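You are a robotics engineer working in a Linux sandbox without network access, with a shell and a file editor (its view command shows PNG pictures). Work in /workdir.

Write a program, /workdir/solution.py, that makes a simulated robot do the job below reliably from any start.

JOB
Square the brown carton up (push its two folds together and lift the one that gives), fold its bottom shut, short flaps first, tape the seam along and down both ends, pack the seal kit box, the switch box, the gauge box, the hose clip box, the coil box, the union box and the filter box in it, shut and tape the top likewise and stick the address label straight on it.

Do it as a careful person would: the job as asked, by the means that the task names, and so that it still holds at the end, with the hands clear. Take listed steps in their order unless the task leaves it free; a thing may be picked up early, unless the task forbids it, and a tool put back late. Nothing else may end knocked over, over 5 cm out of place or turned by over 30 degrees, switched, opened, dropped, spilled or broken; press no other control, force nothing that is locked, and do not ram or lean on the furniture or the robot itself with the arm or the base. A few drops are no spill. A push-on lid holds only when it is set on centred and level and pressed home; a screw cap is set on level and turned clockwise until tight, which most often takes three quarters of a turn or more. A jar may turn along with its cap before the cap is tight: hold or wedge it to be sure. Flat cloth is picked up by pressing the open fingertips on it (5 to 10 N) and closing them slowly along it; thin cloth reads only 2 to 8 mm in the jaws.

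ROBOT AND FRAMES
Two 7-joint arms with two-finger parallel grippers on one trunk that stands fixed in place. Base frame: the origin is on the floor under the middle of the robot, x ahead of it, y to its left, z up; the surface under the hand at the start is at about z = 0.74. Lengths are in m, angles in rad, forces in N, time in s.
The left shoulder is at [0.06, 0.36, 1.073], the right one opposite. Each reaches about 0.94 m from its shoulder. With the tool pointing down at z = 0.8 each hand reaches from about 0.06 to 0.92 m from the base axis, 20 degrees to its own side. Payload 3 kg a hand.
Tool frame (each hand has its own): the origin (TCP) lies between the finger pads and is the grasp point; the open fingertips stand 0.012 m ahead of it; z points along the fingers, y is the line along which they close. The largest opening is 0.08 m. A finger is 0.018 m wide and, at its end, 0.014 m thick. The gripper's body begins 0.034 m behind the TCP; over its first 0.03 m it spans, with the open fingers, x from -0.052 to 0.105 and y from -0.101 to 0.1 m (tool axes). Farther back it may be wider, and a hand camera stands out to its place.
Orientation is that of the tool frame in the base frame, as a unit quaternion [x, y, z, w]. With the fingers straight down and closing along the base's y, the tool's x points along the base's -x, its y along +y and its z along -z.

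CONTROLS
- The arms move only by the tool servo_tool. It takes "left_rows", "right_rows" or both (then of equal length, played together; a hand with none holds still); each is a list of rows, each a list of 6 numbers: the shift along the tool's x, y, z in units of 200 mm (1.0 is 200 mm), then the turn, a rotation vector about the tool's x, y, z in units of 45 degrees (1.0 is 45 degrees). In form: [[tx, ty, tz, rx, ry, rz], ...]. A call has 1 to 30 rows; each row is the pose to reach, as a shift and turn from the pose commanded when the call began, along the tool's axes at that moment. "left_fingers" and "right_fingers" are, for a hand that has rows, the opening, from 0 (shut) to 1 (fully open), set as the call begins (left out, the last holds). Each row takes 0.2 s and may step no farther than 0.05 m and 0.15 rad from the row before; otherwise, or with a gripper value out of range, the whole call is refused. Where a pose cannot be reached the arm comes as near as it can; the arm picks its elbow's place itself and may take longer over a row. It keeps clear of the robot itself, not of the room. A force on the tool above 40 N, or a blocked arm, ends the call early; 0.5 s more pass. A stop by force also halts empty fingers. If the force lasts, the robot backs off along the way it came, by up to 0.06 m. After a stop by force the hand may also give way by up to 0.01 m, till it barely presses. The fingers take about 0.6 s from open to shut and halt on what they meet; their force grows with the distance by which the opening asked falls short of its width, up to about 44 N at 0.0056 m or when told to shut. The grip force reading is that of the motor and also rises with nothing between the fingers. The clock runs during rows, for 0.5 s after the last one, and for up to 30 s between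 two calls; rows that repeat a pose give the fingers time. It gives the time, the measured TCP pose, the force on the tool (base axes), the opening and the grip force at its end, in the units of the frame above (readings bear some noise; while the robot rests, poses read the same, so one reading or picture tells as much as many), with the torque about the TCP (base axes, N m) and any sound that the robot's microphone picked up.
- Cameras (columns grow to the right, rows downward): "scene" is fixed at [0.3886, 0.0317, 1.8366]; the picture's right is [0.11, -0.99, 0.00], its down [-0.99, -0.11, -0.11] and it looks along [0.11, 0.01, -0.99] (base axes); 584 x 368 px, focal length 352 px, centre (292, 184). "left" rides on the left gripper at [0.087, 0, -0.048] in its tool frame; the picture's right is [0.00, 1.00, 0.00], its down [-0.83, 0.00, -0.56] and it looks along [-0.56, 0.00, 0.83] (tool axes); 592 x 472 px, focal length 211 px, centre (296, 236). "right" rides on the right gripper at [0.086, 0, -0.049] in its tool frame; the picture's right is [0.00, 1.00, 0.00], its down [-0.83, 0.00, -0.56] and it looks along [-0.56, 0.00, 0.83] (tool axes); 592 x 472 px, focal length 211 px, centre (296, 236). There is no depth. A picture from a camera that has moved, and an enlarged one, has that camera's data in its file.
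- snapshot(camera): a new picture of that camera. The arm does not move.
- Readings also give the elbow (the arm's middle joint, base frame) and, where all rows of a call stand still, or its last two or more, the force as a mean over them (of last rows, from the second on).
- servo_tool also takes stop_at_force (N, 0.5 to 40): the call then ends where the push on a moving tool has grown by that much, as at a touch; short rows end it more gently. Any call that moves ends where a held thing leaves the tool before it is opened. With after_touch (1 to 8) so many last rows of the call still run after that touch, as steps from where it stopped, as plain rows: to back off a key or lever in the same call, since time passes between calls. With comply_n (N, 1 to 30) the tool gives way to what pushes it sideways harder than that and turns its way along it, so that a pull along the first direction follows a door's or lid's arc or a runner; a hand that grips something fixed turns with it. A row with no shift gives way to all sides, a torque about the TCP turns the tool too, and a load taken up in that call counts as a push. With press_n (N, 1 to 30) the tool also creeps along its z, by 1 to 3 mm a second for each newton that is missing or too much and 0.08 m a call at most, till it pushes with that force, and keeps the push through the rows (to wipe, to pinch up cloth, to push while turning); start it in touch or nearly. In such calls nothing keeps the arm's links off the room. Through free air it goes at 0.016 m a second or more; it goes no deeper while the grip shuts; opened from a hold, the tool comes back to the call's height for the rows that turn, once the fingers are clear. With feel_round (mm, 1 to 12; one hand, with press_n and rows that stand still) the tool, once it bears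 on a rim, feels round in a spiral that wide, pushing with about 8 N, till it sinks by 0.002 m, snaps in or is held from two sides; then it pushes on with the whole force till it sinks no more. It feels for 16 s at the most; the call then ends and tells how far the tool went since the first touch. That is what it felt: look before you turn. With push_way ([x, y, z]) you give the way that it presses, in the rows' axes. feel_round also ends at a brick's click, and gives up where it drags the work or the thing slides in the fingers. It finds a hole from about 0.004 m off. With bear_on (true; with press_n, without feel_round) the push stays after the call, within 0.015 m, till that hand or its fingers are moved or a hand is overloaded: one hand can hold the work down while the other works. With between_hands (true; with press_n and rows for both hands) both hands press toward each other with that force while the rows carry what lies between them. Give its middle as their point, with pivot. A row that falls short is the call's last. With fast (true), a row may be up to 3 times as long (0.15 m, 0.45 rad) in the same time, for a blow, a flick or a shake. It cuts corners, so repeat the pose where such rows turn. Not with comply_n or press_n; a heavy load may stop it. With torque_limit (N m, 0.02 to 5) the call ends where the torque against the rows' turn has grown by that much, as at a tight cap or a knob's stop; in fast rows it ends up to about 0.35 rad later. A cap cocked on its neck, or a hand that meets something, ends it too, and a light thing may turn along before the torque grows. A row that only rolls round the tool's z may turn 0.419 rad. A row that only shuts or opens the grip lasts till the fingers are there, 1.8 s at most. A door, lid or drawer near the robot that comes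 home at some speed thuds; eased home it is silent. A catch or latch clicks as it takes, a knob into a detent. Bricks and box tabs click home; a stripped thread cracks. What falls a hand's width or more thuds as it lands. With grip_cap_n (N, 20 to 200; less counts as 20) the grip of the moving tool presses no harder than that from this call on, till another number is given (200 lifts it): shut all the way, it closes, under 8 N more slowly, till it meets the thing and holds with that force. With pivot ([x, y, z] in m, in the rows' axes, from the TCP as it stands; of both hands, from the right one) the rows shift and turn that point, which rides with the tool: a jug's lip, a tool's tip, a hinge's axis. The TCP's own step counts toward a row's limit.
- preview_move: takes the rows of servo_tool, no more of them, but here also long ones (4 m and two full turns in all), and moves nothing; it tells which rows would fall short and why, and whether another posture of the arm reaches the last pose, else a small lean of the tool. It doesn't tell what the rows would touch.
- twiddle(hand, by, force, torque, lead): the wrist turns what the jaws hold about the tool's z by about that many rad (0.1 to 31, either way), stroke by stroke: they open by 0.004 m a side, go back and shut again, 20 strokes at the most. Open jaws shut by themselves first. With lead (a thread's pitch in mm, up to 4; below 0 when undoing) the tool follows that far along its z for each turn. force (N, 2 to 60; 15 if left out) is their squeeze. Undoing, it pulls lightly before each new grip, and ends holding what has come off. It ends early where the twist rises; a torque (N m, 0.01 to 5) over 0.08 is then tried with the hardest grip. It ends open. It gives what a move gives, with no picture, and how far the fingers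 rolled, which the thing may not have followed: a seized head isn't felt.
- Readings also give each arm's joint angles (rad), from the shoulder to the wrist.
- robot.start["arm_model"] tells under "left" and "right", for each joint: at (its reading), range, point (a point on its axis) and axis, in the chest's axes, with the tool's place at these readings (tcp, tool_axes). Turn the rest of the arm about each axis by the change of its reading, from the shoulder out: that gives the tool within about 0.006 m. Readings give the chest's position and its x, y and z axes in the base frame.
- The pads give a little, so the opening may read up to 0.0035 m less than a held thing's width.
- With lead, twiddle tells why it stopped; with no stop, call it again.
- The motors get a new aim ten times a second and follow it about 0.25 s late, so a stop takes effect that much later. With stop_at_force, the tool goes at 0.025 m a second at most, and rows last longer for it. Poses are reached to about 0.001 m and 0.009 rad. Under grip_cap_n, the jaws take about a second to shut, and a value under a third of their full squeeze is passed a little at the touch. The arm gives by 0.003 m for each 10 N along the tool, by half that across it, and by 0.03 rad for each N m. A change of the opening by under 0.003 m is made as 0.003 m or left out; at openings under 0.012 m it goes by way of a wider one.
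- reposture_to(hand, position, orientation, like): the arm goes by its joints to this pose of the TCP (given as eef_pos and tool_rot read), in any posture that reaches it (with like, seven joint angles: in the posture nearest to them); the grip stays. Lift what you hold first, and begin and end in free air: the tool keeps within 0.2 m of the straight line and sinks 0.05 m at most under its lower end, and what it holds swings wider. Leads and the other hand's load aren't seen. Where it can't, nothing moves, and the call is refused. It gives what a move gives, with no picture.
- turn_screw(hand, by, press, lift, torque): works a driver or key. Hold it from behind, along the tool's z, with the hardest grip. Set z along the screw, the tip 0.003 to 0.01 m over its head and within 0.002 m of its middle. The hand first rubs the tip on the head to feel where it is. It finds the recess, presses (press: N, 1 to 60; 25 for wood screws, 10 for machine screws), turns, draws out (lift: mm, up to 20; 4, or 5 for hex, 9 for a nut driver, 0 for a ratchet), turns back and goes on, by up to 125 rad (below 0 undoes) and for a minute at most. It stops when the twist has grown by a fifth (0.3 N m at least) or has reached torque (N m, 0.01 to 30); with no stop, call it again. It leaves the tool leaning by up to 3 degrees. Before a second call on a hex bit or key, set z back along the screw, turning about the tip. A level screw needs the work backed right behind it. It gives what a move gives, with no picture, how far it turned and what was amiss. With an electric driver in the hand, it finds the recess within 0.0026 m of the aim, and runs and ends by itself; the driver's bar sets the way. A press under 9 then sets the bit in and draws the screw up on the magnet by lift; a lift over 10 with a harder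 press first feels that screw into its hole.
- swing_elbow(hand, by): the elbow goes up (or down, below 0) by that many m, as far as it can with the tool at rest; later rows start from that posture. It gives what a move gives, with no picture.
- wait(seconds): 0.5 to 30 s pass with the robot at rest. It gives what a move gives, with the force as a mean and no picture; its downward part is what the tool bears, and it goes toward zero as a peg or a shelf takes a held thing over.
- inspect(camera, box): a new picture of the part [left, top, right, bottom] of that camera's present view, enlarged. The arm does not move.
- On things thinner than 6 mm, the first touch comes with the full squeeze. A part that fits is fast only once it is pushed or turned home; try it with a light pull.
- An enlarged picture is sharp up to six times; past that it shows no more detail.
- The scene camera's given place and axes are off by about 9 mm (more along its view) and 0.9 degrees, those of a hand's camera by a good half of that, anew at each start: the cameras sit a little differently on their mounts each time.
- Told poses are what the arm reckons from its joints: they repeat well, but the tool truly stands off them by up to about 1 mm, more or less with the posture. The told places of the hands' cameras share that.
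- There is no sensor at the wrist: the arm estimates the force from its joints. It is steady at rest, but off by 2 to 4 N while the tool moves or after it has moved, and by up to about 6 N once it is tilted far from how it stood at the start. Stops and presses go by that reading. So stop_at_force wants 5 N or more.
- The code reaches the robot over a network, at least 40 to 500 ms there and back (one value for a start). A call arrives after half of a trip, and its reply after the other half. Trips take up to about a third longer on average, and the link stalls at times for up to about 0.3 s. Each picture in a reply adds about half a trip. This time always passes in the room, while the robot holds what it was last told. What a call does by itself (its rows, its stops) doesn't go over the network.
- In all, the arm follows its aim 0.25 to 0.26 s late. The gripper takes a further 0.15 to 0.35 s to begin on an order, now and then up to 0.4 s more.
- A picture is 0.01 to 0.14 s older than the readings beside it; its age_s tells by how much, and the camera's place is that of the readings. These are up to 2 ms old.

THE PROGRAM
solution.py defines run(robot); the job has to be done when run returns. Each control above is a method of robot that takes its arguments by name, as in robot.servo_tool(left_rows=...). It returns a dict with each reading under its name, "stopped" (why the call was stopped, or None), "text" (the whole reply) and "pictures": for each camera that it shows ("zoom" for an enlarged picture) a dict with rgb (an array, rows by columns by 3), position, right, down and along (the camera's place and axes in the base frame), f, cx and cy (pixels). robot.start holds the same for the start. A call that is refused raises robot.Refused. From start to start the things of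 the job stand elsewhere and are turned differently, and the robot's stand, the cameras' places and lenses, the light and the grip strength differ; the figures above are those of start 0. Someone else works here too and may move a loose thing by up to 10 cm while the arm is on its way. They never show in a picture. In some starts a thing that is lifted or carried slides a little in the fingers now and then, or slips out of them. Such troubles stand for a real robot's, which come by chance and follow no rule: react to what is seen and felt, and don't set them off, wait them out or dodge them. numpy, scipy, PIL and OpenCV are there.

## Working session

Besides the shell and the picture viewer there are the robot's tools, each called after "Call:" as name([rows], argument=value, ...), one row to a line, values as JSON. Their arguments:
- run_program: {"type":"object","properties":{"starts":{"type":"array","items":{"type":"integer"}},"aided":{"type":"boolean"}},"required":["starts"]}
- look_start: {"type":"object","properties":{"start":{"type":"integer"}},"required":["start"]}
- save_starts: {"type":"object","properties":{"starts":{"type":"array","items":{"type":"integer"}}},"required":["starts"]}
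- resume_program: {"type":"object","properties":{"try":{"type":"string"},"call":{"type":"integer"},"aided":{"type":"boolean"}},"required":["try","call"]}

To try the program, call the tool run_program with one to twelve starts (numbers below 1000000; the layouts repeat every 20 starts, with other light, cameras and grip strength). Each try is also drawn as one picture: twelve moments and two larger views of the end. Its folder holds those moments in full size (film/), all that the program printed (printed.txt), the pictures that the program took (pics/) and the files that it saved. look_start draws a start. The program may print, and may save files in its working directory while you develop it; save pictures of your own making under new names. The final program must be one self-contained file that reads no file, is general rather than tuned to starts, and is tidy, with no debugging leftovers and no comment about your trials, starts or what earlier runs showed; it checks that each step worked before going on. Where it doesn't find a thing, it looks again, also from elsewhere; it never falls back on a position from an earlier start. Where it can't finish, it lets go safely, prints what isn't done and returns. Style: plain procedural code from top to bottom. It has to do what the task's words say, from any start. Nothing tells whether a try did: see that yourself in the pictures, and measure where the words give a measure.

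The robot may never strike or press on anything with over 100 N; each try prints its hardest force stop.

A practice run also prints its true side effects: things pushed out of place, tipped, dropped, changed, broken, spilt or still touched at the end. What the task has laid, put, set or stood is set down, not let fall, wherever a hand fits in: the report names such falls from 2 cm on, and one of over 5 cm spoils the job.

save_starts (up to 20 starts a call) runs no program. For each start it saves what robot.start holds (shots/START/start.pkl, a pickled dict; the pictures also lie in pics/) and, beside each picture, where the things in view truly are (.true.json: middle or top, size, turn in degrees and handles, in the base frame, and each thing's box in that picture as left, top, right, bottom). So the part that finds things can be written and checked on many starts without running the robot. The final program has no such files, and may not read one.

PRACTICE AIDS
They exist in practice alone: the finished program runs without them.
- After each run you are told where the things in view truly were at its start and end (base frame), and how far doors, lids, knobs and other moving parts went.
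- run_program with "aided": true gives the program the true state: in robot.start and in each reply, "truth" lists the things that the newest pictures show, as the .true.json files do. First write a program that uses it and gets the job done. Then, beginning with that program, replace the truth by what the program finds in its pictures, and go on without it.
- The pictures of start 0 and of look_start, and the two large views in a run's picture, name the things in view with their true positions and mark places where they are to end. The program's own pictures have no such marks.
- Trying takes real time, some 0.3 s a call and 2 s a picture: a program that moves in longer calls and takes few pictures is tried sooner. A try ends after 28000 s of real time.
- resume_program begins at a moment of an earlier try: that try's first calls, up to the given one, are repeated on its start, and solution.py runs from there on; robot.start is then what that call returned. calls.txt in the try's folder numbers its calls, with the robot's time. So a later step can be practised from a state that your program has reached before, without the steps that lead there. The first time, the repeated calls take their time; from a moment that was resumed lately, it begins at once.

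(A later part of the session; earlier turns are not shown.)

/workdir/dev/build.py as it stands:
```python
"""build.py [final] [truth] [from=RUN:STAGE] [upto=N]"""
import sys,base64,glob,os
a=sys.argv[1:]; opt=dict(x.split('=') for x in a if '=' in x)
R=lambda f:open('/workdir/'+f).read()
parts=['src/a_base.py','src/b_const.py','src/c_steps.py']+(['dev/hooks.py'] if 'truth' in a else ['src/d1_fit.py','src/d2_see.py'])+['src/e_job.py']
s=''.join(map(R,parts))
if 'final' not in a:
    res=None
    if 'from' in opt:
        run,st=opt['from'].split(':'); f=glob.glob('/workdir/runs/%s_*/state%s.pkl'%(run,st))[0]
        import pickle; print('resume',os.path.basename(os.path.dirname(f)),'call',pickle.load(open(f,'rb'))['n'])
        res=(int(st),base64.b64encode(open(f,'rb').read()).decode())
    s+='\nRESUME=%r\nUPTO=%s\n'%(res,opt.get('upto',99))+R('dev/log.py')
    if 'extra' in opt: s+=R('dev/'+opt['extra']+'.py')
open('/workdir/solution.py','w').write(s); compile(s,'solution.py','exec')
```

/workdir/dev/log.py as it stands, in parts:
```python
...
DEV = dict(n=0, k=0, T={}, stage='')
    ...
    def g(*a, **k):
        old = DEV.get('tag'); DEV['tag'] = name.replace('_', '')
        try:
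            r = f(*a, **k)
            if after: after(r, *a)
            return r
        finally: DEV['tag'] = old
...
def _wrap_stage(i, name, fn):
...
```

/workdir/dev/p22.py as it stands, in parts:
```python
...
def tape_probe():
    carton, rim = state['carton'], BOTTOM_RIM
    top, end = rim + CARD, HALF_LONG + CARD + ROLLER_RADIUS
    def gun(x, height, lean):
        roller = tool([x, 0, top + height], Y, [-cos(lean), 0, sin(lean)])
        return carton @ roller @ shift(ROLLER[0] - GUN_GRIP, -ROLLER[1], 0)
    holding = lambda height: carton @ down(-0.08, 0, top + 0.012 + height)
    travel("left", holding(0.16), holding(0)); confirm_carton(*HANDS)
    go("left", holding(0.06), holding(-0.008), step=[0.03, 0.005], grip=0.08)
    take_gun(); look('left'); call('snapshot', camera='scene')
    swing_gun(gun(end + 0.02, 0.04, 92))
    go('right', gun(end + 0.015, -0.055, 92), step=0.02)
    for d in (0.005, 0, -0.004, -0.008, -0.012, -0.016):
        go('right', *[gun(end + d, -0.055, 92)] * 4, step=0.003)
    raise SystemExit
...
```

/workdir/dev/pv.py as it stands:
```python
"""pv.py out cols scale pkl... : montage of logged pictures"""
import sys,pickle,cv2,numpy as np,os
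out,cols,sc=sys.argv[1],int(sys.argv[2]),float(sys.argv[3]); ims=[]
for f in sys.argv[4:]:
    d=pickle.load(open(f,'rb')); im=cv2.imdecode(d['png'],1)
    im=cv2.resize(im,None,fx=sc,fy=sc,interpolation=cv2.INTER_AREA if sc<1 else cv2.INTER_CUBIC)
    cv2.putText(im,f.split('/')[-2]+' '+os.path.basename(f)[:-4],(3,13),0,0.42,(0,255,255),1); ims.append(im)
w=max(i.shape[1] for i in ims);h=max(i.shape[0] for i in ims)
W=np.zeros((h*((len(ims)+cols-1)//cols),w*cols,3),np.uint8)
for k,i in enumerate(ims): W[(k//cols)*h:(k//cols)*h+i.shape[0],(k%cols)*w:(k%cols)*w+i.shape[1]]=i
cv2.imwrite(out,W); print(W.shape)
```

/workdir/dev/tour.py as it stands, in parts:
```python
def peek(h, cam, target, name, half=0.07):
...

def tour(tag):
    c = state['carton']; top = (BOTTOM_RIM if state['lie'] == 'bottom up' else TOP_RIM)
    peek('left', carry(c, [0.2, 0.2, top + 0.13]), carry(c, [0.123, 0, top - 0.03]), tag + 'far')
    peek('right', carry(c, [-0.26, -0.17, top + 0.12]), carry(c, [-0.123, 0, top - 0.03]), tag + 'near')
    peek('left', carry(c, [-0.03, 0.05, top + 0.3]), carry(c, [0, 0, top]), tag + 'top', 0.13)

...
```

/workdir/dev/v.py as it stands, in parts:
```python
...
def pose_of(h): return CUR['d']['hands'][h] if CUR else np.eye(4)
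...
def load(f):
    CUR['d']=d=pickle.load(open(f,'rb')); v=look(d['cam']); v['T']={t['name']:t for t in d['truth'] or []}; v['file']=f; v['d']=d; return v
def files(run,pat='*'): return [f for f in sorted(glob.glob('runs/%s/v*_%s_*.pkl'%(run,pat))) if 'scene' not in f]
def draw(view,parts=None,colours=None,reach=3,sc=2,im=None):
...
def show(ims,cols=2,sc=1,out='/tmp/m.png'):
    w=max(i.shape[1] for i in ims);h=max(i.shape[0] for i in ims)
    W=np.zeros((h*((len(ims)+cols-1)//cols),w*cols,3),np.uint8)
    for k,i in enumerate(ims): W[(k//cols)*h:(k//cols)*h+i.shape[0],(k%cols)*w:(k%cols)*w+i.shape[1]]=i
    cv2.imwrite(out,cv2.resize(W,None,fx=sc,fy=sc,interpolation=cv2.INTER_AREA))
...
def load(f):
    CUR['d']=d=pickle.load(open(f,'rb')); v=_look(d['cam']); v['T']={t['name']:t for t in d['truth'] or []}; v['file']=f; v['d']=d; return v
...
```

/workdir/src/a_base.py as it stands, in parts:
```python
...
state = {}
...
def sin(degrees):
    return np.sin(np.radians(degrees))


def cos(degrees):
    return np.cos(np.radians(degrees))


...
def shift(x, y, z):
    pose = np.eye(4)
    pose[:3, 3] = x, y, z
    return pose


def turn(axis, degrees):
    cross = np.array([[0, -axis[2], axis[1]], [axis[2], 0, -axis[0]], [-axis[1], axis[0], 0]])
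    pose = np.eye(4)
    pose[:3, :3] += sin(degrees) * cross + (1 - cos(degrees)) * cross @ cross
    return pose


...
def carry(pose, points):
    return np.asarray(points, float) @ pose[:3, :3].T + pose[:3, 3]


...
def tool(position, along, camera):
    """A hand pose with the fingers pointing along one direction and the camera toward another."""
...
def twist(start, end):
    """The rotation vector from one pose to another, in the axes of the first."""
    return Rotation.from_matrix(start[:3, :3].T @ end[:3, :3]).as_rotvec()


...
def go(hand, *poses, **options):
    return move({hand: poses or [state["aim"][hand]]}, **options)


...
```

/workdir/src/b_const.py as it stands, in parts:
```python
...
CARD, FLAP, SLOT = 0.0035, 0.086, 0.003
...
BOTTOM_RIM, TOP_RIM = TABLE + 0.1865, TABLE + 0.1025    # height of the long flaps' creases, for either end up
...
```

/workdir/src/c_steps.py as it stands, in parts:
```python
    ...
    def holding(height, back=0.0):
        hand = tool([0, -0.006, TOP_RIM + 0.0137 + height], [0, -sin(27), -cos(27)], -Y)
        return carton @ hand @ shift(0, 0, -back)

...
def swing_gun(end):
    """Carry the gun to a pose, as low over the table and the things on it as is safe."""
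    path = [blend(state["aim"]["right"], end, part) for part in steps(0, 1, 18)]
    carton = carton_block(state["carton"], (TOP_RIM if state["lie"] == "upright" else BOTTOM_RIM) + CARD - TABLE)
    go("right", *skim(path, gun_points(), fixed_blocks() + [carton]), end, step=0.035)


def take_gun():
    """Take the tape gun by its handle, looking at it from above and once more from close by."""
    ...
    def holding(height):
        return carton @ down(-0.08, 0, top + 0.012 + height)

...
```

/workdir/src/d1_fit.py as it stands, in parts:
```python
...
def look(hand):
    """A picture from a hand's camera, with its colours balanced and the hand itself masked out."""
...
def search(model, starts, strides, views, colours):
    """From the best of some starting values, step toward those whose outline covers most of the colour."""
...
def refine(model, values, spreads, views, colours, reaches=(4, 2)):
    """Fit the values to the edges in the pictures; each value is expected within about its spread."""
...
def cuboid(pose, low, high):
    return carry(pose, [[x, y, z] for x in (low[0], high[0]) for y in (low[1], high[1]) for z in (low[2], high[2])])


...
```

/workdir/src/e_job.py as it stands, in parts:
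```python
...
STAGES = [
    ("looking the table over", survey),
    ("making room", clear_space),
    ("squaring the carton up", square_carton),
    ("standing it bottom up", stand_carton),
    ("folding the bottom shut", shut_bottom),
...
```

View /tmp/m.png

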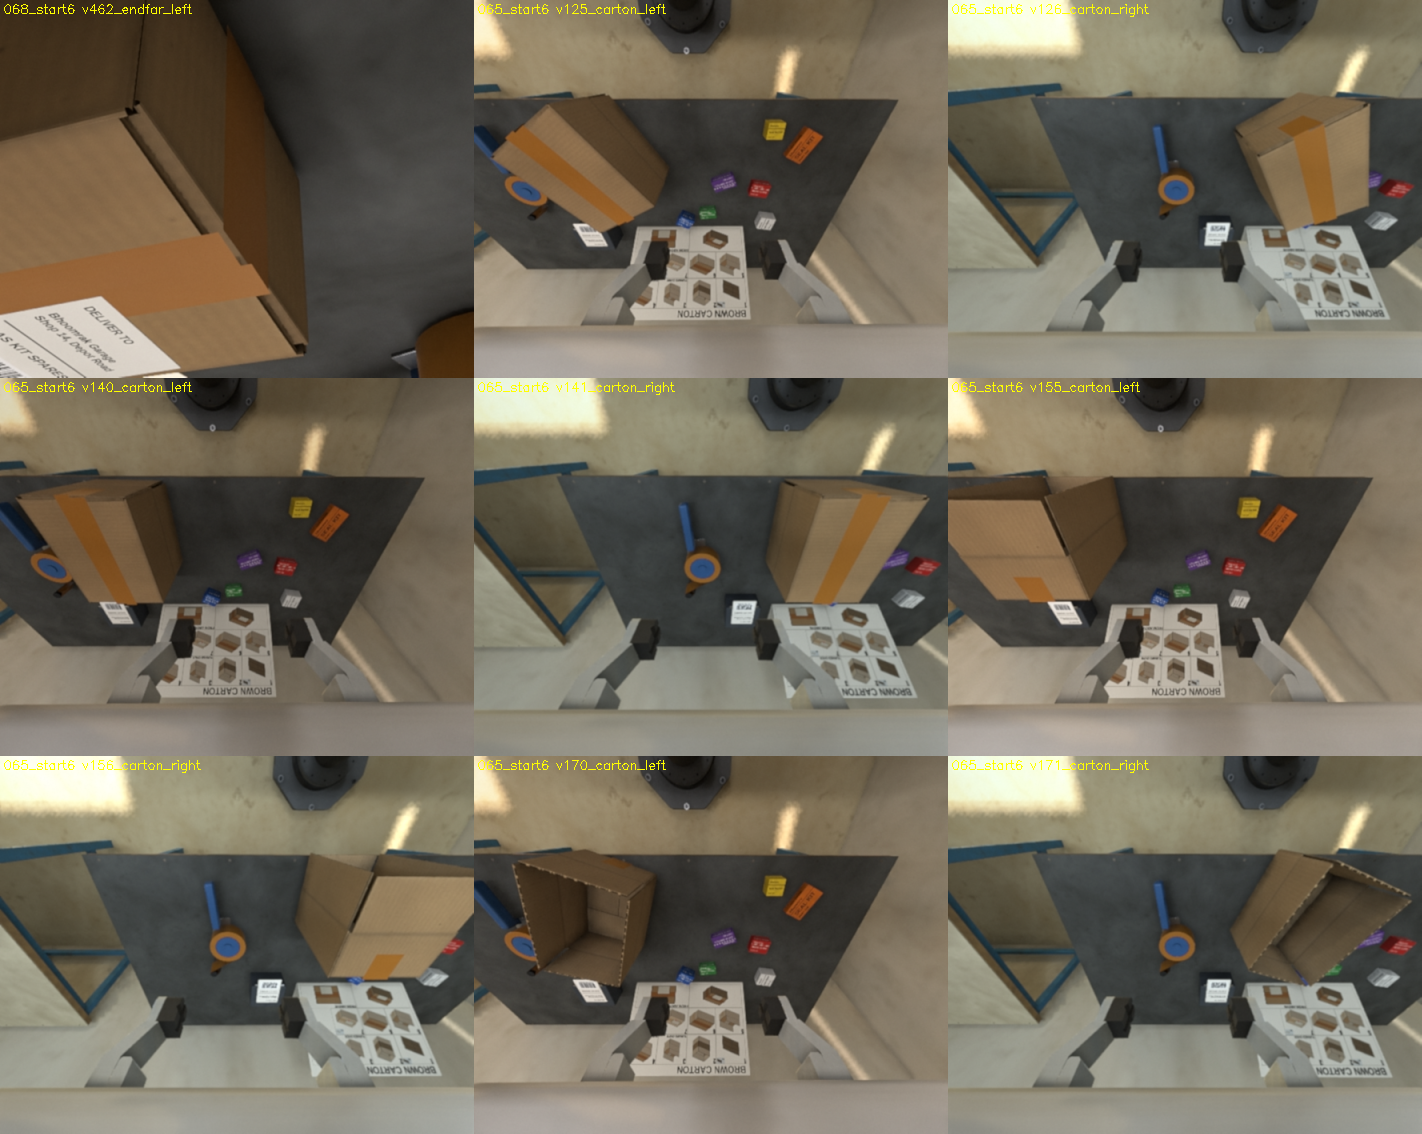

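```bash
cd /workdir && python3 - <<'EOF'
s=open('dev/p22.py').read()
s=s[:s.index("    go('right', gun(end + 0.015, -0.055, 92), step=0.02)")]
s+='''    go('right', gun(end + 0.015, -0.088, 92), gun(end - 0.004, -0.088, 92), step=[0.02, 0.004])
    for d, z in ((-0.006, -0.072), (-0.008, -0.056), (-0.010, -0.04), (-0.012, -0.024), (-0.014, -0.008)):
        go('right', gun(end + d, z, 92), step=0.006)
    go('right', gun(end - 0.004, 0.0175, 92), gun(0.114, 0.0155, 92), gun(0.114, 0.0115, 92), gun(0.025, 0.0115, 98), step=[0.004, 0.004, 0.002, 0.008])
    go('right', gun(0.025, 0.05, 98), step=0.01)
    go('left', holding(0.2))
    peek('left', carry(carton, [0.24, 0.16, top + 0.1]), carry(carton, [0.123, 0, top - 0.03]), 'far', 0.09)
    raise SystemExit
STAGES[5] = _wrap_stage(5, 'probe', tape_probe)
'''
t=open('dev/tour.py').read(); t=t[:t.index('def tour(')]
open('dev/peek.py','w').write(t)
open('dev/p22.py','w').write(t+s)
EOF
python3 dev/build.py from=071:5 extra=p22
```

```text
resume 071_start6 call 100
```

Call:
resume_program(try="071_start6", call=100, aided=true)

```text
start 6: the program ran to its end; ended at 285 s after 27 calls; force stops 0; side effects: pk gun is still touched; picture: runs/073_start6/film.png
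truly, at the start (base frame, m): brown carton middle [0.56, -0.015, 0.742], turned -90.0 degrees; seal kit box middle [0.486, 0.382, 0.752], turned 154.0 degrees; brown carton inside top [0.515, -0.015, 0.828], turned -90.0 degrees; switch box middle [0.606, 0.164, 0.754], turned -69.0 degrees; gauge box middle [0.777, 0.327, 0.758], turned 170.0 degrees; hose clip box middle [0.631, 0.281, 0.755], turned 81.0 degrees; coil box middle [0.767, 0.029, 0.76], turned 60.0 degrees; union box middle [0.738, 0.112, 0.753], turned 97.0 degrees; filter box middle [0.439, 0.289, 0.759], turned 90.0 degrees; address label middle [0.79, -0.3, 0.815], turned -90.0 degrees; brown carton back top flap middle [0.654, -0.185, 0.752], turned to 0.0 degrees (shut 90.0, open 0.0); brown carton back wall middle [0.56, -0.185, 0.752], turned to 178.0 degrees (shut 90.0, open 0.0); brown carton back bottom flap middle [0.466, -0.185, 0.752], turned to 0.0 degrees (shut 90.0, open 0.0); label feeder middle [0.816, -0.3, 0.777], turned -90.0 degrees; blue tape gun middle [0.579, -0.453, 0.769], turned 5.0 degrees; brown carton front top flap middle [0.654, -0.015, 0.742], turned to 0.0 degrees (shut 90.0, open 0.0)
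truly, at the end (base frame, m): brown carton middle [0.444, -0.074, 0.876], turned -149.0 degrees; seal kit box middle [0.486, 0.382, 0.752], turned 154.0 degrees; brown carton inside top [0.488, -0.149, 0.921], turned -149.0 degrees; switch box middle [0.606, 0.164, 0.754], turned -69.0 degrees; gauge box middle [0.777, 0.327, 0.758], turned 170.0 degrees; hose clip box middle [0.631, 0.281, 0.755], turned 81.0 degrees; coil box middle [0.767, 0.029, 0.76], turned 60.0 degrees; union box middle [0.738, 0.112, 0.753], turned 97.0 degrees; filter box middle [0.439, 0.289, 0.759], turned 90.0 degrees; address label middle [0.79, -0.3, 0.815], turned -90.0 degrees; blue tape gun middle [0.575, -0.102, 1.111], turned -163.0 degrees; brown carton left bottom flap middle [0.554, -0.109, 0.923], turned to 90.0 degrees (shut 90.0, open 0.0); brown carton back bottom flap middle [0.507, -0.188, 0.927], turned to 90.3 degrees (shut 90.0, open 0.0); brown carton front bottom flap middle [0.466, -0.111, 0.927], turned to 90.3 degrees (shut 90.0, open 0.0); brown carton left wall middle [0.592, -0.088, 0.876], turned to 88.9 degrees (shut 90.0, open 0.0); brown carton right bottom flap middle [0.419, -0.19, 0.923], turned to 90.1 degrees (shut 90.0, open 0.0)
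truly, parts that move: brown carton back top flap turns from 90 (shut) to 0 (open) degrees: 0 at the start, 0 to 0 on the way, 0 at the end; brown carton back wall turns from 90 (shut) to 0 (open) degrees: 178 at the start, 91.1 to 178 on the way, 91.1 at the end; brown carton back bottom flap turns from 90 (shut) to 0 (open) degrees: 0 at the start, 0 to 90.3 on the way, 90.3 at the end; brown carton front top flap turns from 90 (shut) to 0 (open) degrees: 0 at the start, 0 to 0 on the way, 0 at the end; brown carton front bottom flap turns from 90 (shut) to 0 (open) degrees: 51.4 at the start, 51.4 to 90.3 on the way, 90.3 at the end; brown carton right bottom flap turns from 90 (shut) to 0 (open) degrees: 90.1 at the start, 90.1 to 90.1 on the way, 90.1 at the end; brown carton right wall turns from 90 (shut) to 0 (open) degrees: 88.9 at the start, 88.9 to 88.9 on the way, 88.9 at the end; brown carton left bottom flap turns from 90 (shut) to 0 (open) degrees: 89 at the start, 89 to 90 on the way, 90 at the end
== stage 5 probe: call 100 t=233
     gun [ 0.488 -0.48   4.987] err [ 1.4 -3.1] -0.0
      gun 111 roller [  28. -415. -164.] [56.  0. -2.] 0 F [1. 2. 4.] T [ 0.41  0.24 -0.1 ] L 11.6 {'front': [1.6, 88.7], 'right wall': [-121.9, 1.4], 'back wall': [-1.1, -85.0]} 0.4
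      gun 112 roller [  27. -415. -141.] [56.  0. -2.] 0 F [ 2.  0. -4.] T [ 0.33  0.52 -0.02] L 11.5 {'front': [1.6, 88.7], 'right wall': [-121.9, 1.4], 'back wall': [-1.1, -85.0]} 0.4
      gun 115 roller [159.  -1.  39.] [56.  0. -1.] 90 F [-0. -0. -3.] T [-0.05 -0.15  0.09] L 11.8 {'front': [2.2, 89.6], 'right wall': [-121.4, 2.3], 'back wall': [-0.6, -84.1]} 0.4
      gun 116 roller [134.  -1. -88.] [56.  1. -1.] 90 F [ 0.  0. -6.] T [ 0.03  0.11 -0.01] L 11.9 {'front': [2.2, 89.6], 'right wall': [-121.4, 2.3], 'back wall': [-0.6, -84.1]} 0.4
      gun 117 roller [133.  -1. -72.] [56.  0. -2.] 90 F [-1. -1. -7.] T [-0.19  0.1   0.06] L 12.0 {'front': [2.2, 89.6], 'right wall': [-121.4, 2.3], 'back wall': [-0.6, -84.1]} 0.4
      gun 118 roller [132.  -0. -56.] [56. -0. -2.] 90 F [ 2.  0. -5.] T [-0.22  0.02 -0.48] L 11.8 {'front': [2.2, 89.6], 'right wall': [-121.4, 2.3], 'back wall': [-0.6, -84.1]} 0.4
      gun 119 roller [132.  -1. -41.] [56. -0. -1.] 90 F [ 5. -1. -5.] T [-0.06  0.04 -0.63] L 11.6 {'front': [1.6, 88.7], 'right wall': [-121.4, 2.3], 'back wall': [-0.6, -84.1]} 0.4
      gun 120 roller [131.  -1. -25.] [56. -0. -1.] 90 F [ 5.  1. -6.] T [-0.07  0.07 -0.86] L 11.8 {'front': [0.8, 89.3], 'right wall': [-121.9, 1.4], 'back wall': [-1.9, -84.5]} 0.4
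      gun 121 roller [130.  -1.  -9.] [56.  0. -1.] 90 F [ 5.  1. -6.] T [-0.23  0.05 -0.89] L 12.3 {'front': [0.8, 89.3], 'right wall': [-122.8, 1.9], 'back wall': [-1.9, -84.5]} 0.4
      gun 122 roller [26. -1. 12.] [56. -0. -2.] 90 F [ 2.  1. -0.] T [0.07 0.07 0.13] L 11.3 {'front': [2.2, 89.6], 'right wall': [-121.4, 2.3], 'back wall': [-0.6, -84.1]} 0.4
      gun 123 roller [28. -0. 50.] [56. -1. -2.] 90 F [ 0. -0. -5.] T [ 0.03 -0.04  0.02] L 12.1 {'front': [2.2, 89.6], 'right wall': [-121.4, 2.3], 'back wall': [-0.6, -84.1]} 0.4
== end: call 127 t=285
```

```bash
cd /workdir && python3 dev/pv.py /tmp/m.png 1 1 runs/073_start6/v*far*
```

```text
(472, 592, 3)
```

View /tmp/m.png

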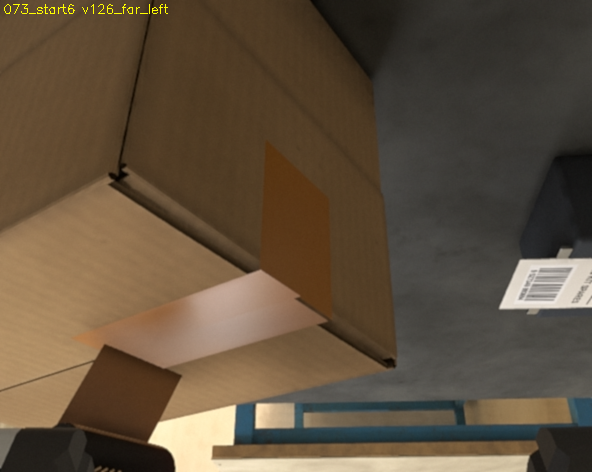

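```bash
cd /workdir && cat > /tmp/b.py <<'EOF'
exec(open('/workdir/dev/v.py').read())
state.update(pickle.load(open('runs/071_start6/state5.pkl','rb'))['state'])
d=pickle.load(open(glob.glob('runs/073_start6/v*far*')[0],'rb'))
cam=tool(d['position'],d['along'],d['right'])@state['mounts']['left']
C=state['carton']; L=np.linalg.inv(C)@cam
for px in ((267,142),(329,198),(262,270),(331,320),(112,180),(394,365),(310,122),(382,194)):
    r=L[:3,:3]@np.r_[(np.array(px)-[d['cx'],d['cy']])/d['f'],1]; p=L[:3,3]+r*(0.1235-L[0,3])/r[0]; print(px,np.round(1000*(p-[0,0,BOTTOM_RIM+CARD])))
EOF
python3 /tmp/b.py; grep -n "call 11[0-9]\|inhand 11[0-9]" runs/071_start6/printed.txt | cut -c1-150 | head
```

```text
(267, 142) [124.  23. -62.]
(329, 198) [124. -23. -62.]
(262, 270) [124.  22.  -3.]
(331, 320) [124. -22.  -2.]
(112, 180) [124.  89.  -1.]
(394, 365) [124. -74.   0.]
(310, 122) [124.  -8. -97.]
(382, 194) [124. -77. -98.]
14:        inhand 111 blue tape gun [-0.039  0.017 -0.001] [ 0.055  0.    -0.002] tilt 0 F [-1.9  1.3  4.6]
15:        inhand 112 blue tape gun [-0.039  0.018 -0.001] [ 0.055 -0.    -0.002] tilt 1 F [ 0.6  1.8 -3.8]
16:        inhand 113 blue tape gun [-0.039  0.018 -0.   ] [ 0.055  0.    -0.001] tilt 90 F [-1.6  1.4 -2.8]
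17:        inhand 114 blue tape gun [-0.039  0.017 -0.001] [ 0.055  0.001 -0.001] tilt 90 F [ 3.1  0.9 -3.1]
18:        inhand 115 blue tape gun [-0.038  0.017 -0.001] [ 0.055 -0.    -0.001] tilt 90 F [1.2 0.6 2.6]
19:        inhand 116 blue tape gun [-0.038  0.018 -0.001] [ 0.055 -0.    -0.002] tilt 90 F [2.  0.9 4.6]
```

```bash
cd /workdir && python3 - <<'EOF'
s=open('dev/p22.py').read()
s=s[:s.index("    take_gun(); look('left')")]
s+='''    take_gun(); DEV['tag'] = 'held'; look('right')
    swing_gun(gun(end + 0.02, 0.04, 92)); look('right'); look('left')
    go('right', gun(end + 0.015, -0.055, 92), step=0.02); look('right'); look('left')
    raise SystemExit
STAGES[5] = _wrap_stage(5, 'probe', tape_probe)
'''
open('dev/p22.py','w').write(s)
EOF
python3 dev/build.py from=071:5 extra=p22
```

```text
resume 071_start6 call 100
```

Call:
resume_program(try="071_start6", call=100, aided=true)

```text
start 6: the program ran to its end; ended at 260 s after 19 calls; force stops 0; side effects: spares carton back bottom is still touched; spares carton front bottom is still touched; pk gun is still touched; picture: runs/074_start6/film.png
truly, at the start (base frame, m): brown carton middle [0.56, -0.015, 0.742], turned -90.0 degrees; seal kit box middle [0.486, 0.382, 0.752], turned 154.0 degrees; brown carton inside top [0.515, -0.015, 0.828], turned -90.0 degrees; switch box middle [0.606, 0.164, 0.754], turned -69.0 degrees; gauge box middle [0.777, 0.327, 0.758], turned 170.0 degrees; hose clip box middle [0.631, 0.281, 0.755], turned 81.0 degrees; coil box middle [0.767, 0.029, 0.76], turned 60.0 degrees; union box middle [0.738, 0.112, 0.753], turned 97.0 degrees; filter box middle [0.439, 0.289, 0.759], turned 90.0 degrees; address label middle [0.79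, -0.3, 0.815], turned -90.0 degrees; brown carton back top flap middle [0.654, -0.185, 0.752], turned to 0.0 degrees (shut 90.0, open 0.0); brown carton back wall middle [0.56, -0.185, 0.752], turned to 178.0 degrees (shut 90.0, open 0.0); brown carton back bottom flap middle [0.466, -0.185, 0.752], turned to 0.0 degrees (shut 90.0, open 0.0); label feeder middle [0.816, -0.3, 0.777], turned -90.0 degrees; blue tape gun middle [0.579, -0.453, 0.769], turned 5.0 degrees; brown carton front top flap middle [0.654, -0.015, 0.742], turned to 0.0 degrees (shut 90.0, open 0.0)
truly, at the end (base frame, m): brown carton middle [0.444, -0.074, 0.876], turned -149.0 degrees; seal kit box middle [0.486, 0.382, 0.752], turned 154.0 degrees; brown carton inside top [0.488, -0.149, 0.921], turned -149.0 degrees; switch box middle [0.606, 0.164, 0.754], turned -69.0 degrees; gauge box middle [0.777, 0.327, 0.758], turned 170.0 degrees; hose clip box middle [0.631, 0.281, 0.755], turned 81.0 degrees; coil box middle [0.767, 0.029, 0.76], turned 60.0 degrees; union box middle [0.738, 0.112, 0.753], turned 97.0 degrees; filter box middle [0.439, 0.289, 0.759], turned 90.0 degrees; address label middle [0.79, -0.3, 0.815], turned -90.0 degrees; brown carton right bottom flap middle [0.42, -0.191, 0.923], turned to 90.1 degrees (shut 90.0, open 0.0); blue tape gun middle [0.667, -0.044, 1.013], turned 145.0 degrees; brown carton right wall middle [0.382, -0.212, 0.876], turned to 88.9 degrees (shut 90.0, open 0.0); brown carton back bottom flap middle [0.508, -0.188, 0.927], turned to 90.2 degrees (shut 90.0, open 0.0); brown carton front bottom flap middle [0.466, -0.112, 0.927], turned to 90.3 degrees (shut 90.0, open 0.0); brown carton back wall middle [0.53, -0.225, 0.876], turned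 to 91.1 degrees (shut 90.0, open 0.0)
truly, parts that move: brown carton back top flap turns from 90 (shut) to 0 (open) degrees: 0 at the start, 0 to 0 on the way, 0 at the end; brown carton back wall turns from 90 (shut) to 0 (open) degrees: 178 at the start, 91.1 to 178 on the way, 91.1 at the end; brown carton back bottom flap turns from 90 (shut) to 0 (open) degrees: 0 at the start, 0 to 90.3 on the way, 90.2 at the end; brown carton front top flap turns from 90 (shut) to 0 (open) degrees: 0 at the start, 0 to 0 on the way, 0 at the end; brown carton front bottom flap turns from 90 (shut) to 0 (open) degrees: 51.4 at the start, 51.4 to 90.3 on the way, 90.3 at the end; brown carton right bottom flap turns from 90 (shut) to 0 (open) degrees: 90.1 at the start, 90.1 to 90.1 on the way, 90.1 at the end; brown carton right wall turns from 90 (shut) to 0 (open) degrees: 88.9 at the start, 88.9 to 88.9 on the way, 88.9 at the end; brown carton left bottom flap turns from 90 (shut) to 0 (open) degrees: 89 at the start, 89 to 89 on the way, 89 at the end
== stage 5 probe: call 100 t=233
     gun [ 0.488 -0.48   4.945] err [ 1.3 -3.2] -0.1
      gun 111 roller [  28. -417. -162.] [56. -0. -2.] 0 F [-0.  3.  3.] T [ 0.12  0.08 -0.22] L 12.7 {'front': [1.6, 88.7], 'right wall': [-121.4, 2.3], 'back wall': [-1.1, -85.0]} 0.4
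      gun 112 roller [  27. -417. -138.] [56.  0. -2.] 1 F [ 0.  1. -5.] T [ 0.24  0.4  -0.1 ] L 12.8 {'front': [1.6, 88.7], 'right wall': [-121.4, 2.3], 'back wall': [-1.1, -85.0]} 0.4
      gun 114 roller [157.  -1.  39.] [57.  0. -5.] 94 F [-1.  2. -3.] T [-0.27 -0.29  0.04] L 11.7 {'front': [2.2, 89.6], 'right wall': [-121.4, 2.3], 'back wall': [-0.6, -84.1]} 0.4
      gun 117 roller [151.   0. -57.] [57.  1. -6.] 95 F [-1.  1. -5.] T [-0.21  0.04  0.05] L 11.7 {'front': [2.2, 89.6], 'right wall': [-121.4, 2.3], 'back wall': [-0.6, -84.1]} 0.4
== end: call 119 t=259
```

```bash
cd /workdir && python3 dev/pv.py /tmp/m.png 3 0.8 runs/074_start6/v*held*
```

```text
(756, 1422, 3)
```

View /tmp/m.png

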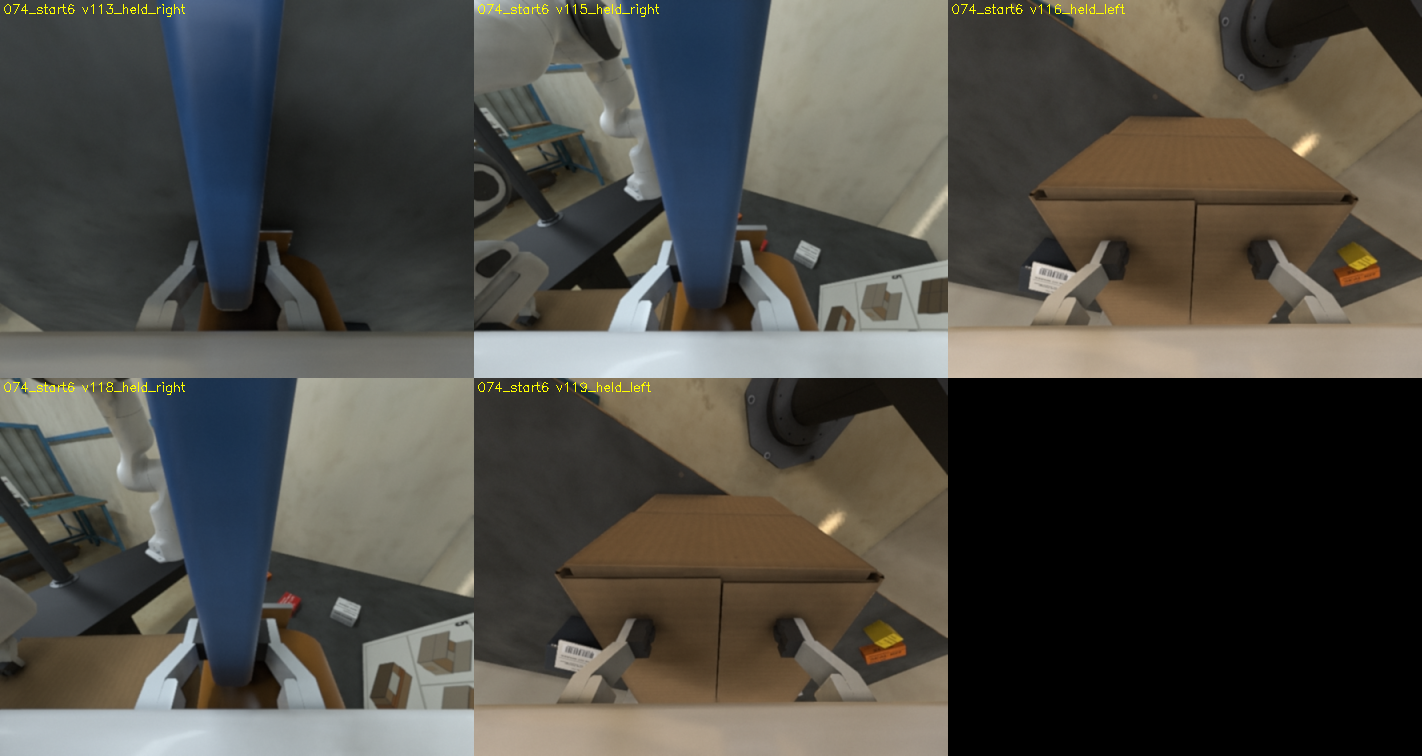

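```bash
cd /workdir && cat > /tmp/b.py <<'EOF'
exec(open('/workdir/dev/v.py').read())
state.update(pickle.load(open('runs/071_start6/state5.pkl','rb'))['state'])
np.set_printoptions(precision=2,suppress=True,linewidth=190)
def slide(v): return shift(*v[:3])@turn(Y,v[3])@turn(Z,v[4])
ims=[]
for r in (0.003,0.006,0.009):
  first=None
  for f in files('074_start6','held'):
    if 'left' in f: continue
    w=load(f); P=pose_of('right')
    w['free'][:405]=1
    rod=np.array([[x,sy*(0.011-r+r*cos(a)),sz*(0.0147-r+r*sin(a))-0.002] for x in(-0.013,0.072) for sy in(1,-1) for sz in(1,-1) for a in (0,22,45,68,90)])
    model=lambda v,view:[carry(P@slide(v),rod)]
    v=search(model,[[0,0,0,a,0] for a in range(-20,21,5)],(0.002,0.002,0.002,2,2),[w],'blue')
    v,q=refine(model,v,(0.003,0.003,0.003,3,3),[w],'blue',(8,4,2))
    if first is None: first=slide(v)
    D=slide(v)@np.linalg.inv(first); g=w['T'].get('blue tape gun')
    print(r,f[-20:],v*[1e3,1e3,1e3,1,1],'%.2f'%q,'D',1000*D[:3,3],np.degrees(twist(np.eye(4),D)),'truth',g and (1000*carry(np.linalg.inv(P),g['handles'][0]),1000*carry(np.linalg.inv(P),g['centre'])))
    if r==0.006: ims.append(draw(w,model(v,w),'blue',sc=1))
show(ims,3,0.8)
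EOF
python3 /tmp/b.py
```

```text
0.003 /v113_held_right.pkl [26.38 -3.45  3.36  1.21  0.18] 0.64 D [0. 0. 0.] [-0.  0. -0.] truth (array([56.11,  0.01, -1.24]), array([-36.79,  18.1 ,  -0.97]))
0.003 /v115_held_right.pkl [14.92 -2.47  1.12  4.8  -0.78] 0.32 D [-11.56   1.43  -0.58] [-0.05  3.6  -0.96] truth (array([56.3 ,  0.48, -5.09]), array([-36.2 ,  17.5 ,   2.16]))
0.003 /v118_held_right.pkl [26.59 -3.1   2.34  8.46  0.71] 0.40 D [-0.03  0.11  2.34] [0.04 7.25 0.52] truth (array([57.77,  1.07, -4.96]), array([-35.74,  17.65,   2.12]))
0.006 /v113_held_right.pkl [16.64 -3.49  1.29  2.29  0.43] 0.52 D [ 0. -0. -0.] [ 0. -0.  0.] truth (array([56.11,  0.01, -1.24]), array([-36.79,  18.1 ,  -0.97]))
0.006 /v115_held_right.pkl [27.15 -3.27 -1.09  7.57  0.49] 0.43 D [10.46  0.19 -0.85] [0.01 5.28 0.06] truth (array([56.3 ,  0.48, -5.09]), array([-36.2 ,  17.5 ,   2.16]))
0.006 /v118_held_right.pkl [20.27 -2.87 -0.01  7.45  0.36] 0.33 D [3.58 0.64 0.2 ] [-0.01  5.16 -0.07] truth (array([57.77,  1.07, -4.96]), array([-35.74,  17.65,   2.12]))
0.009 /v113_held_right.pkl [23.81 -3.33 -2.17  1.6   0.33] 0.54 D [ 0. -0.  0.] [ 0. -0. -0.] truth (array([56.11,  0.01, -1.24]), array([-36.79,  18.1 ,  -0.97]))
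0.009 /v115_held_right.pkl [25.91 -2.8  -4.4   5.82 -0.26] 0.39 D [ 2.36  0.77 -0.49] [-0.04  4.22 -0.59] truth (array([56.3 ,  0.48, -5.09]), array([-36.2 ,  17.5 ,   2.16]))
0.009 /v118_held_right.pkl [21.9  -2.92 -2.54  7.58  0.44] 0.32 D [-1.56  0.36  2.09] [0.01 5.98 0.12] truth (array([57.77,  1.07, -4.96]), array([-35.74,  17.65,   2.12]))
```

View /tmp/m.png

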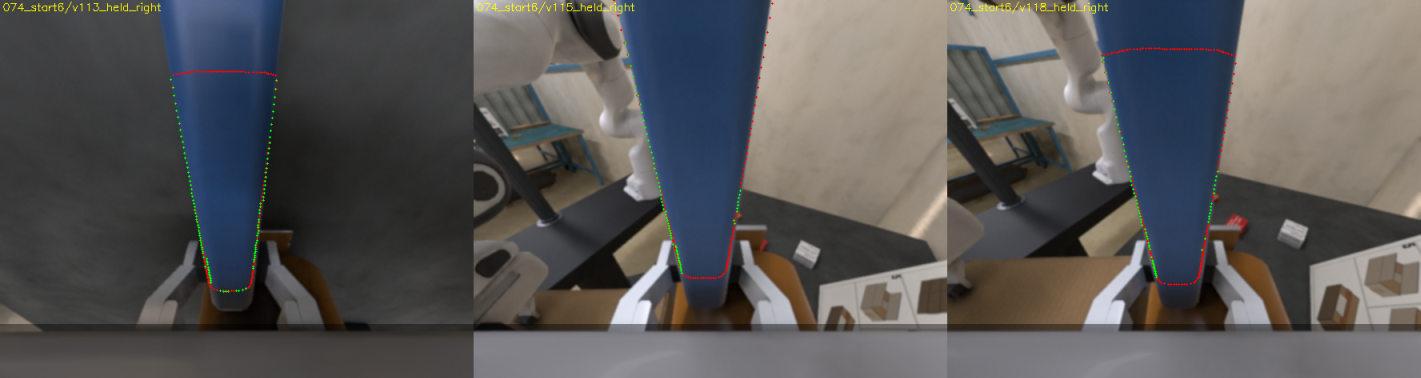

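```bash
cd /workdir && cat > /tmp/b.py <<'EOF'
exec(open('/workdir/dev/v.py').read())
state.update(pickle.load(open('runs/071_start6/state5.pkl','rb'))['state'])
np.set_printoptions(precision=2,suppress=True,linewidth=190)
for lo in (0.01,0.025):
  for f in files('074_start6','held'):
    if 'left' in f: continue
    w=load(f); P=pose_of('right')
    model=lambda v,view:[cuboid(P@shift(0,v[0],0)@turn(Z,v[1])@turn(Y,v[2]),(lo,-0.011,-0.012),(0.09,0.011,0))]
    v=search(model,[[0,0,a] for a in range(-20,21,4)],(0.002,2,2),[w],'blue')
    print(lo,f[-20:],v*[1e3,1,1])
EOF
python3 /tmp/b.py
```

```text
0.01 /v113_held_right.pkl [-1.5 -1.5 -1. ]
0.01 /v115_held_right.pkl [-3.24  0.    4.26]
0.01 /v118_held_right.pkl [-2.76  0.    4.24]
0.025 /v113_held_right.pkl [-0.76 -2.   -1.02]
0.025 /v115_held_right.pkl [-3.24  0.    4.26]
0.025 /v118_held_right.pkl [-2.76  0.    4.24]
```

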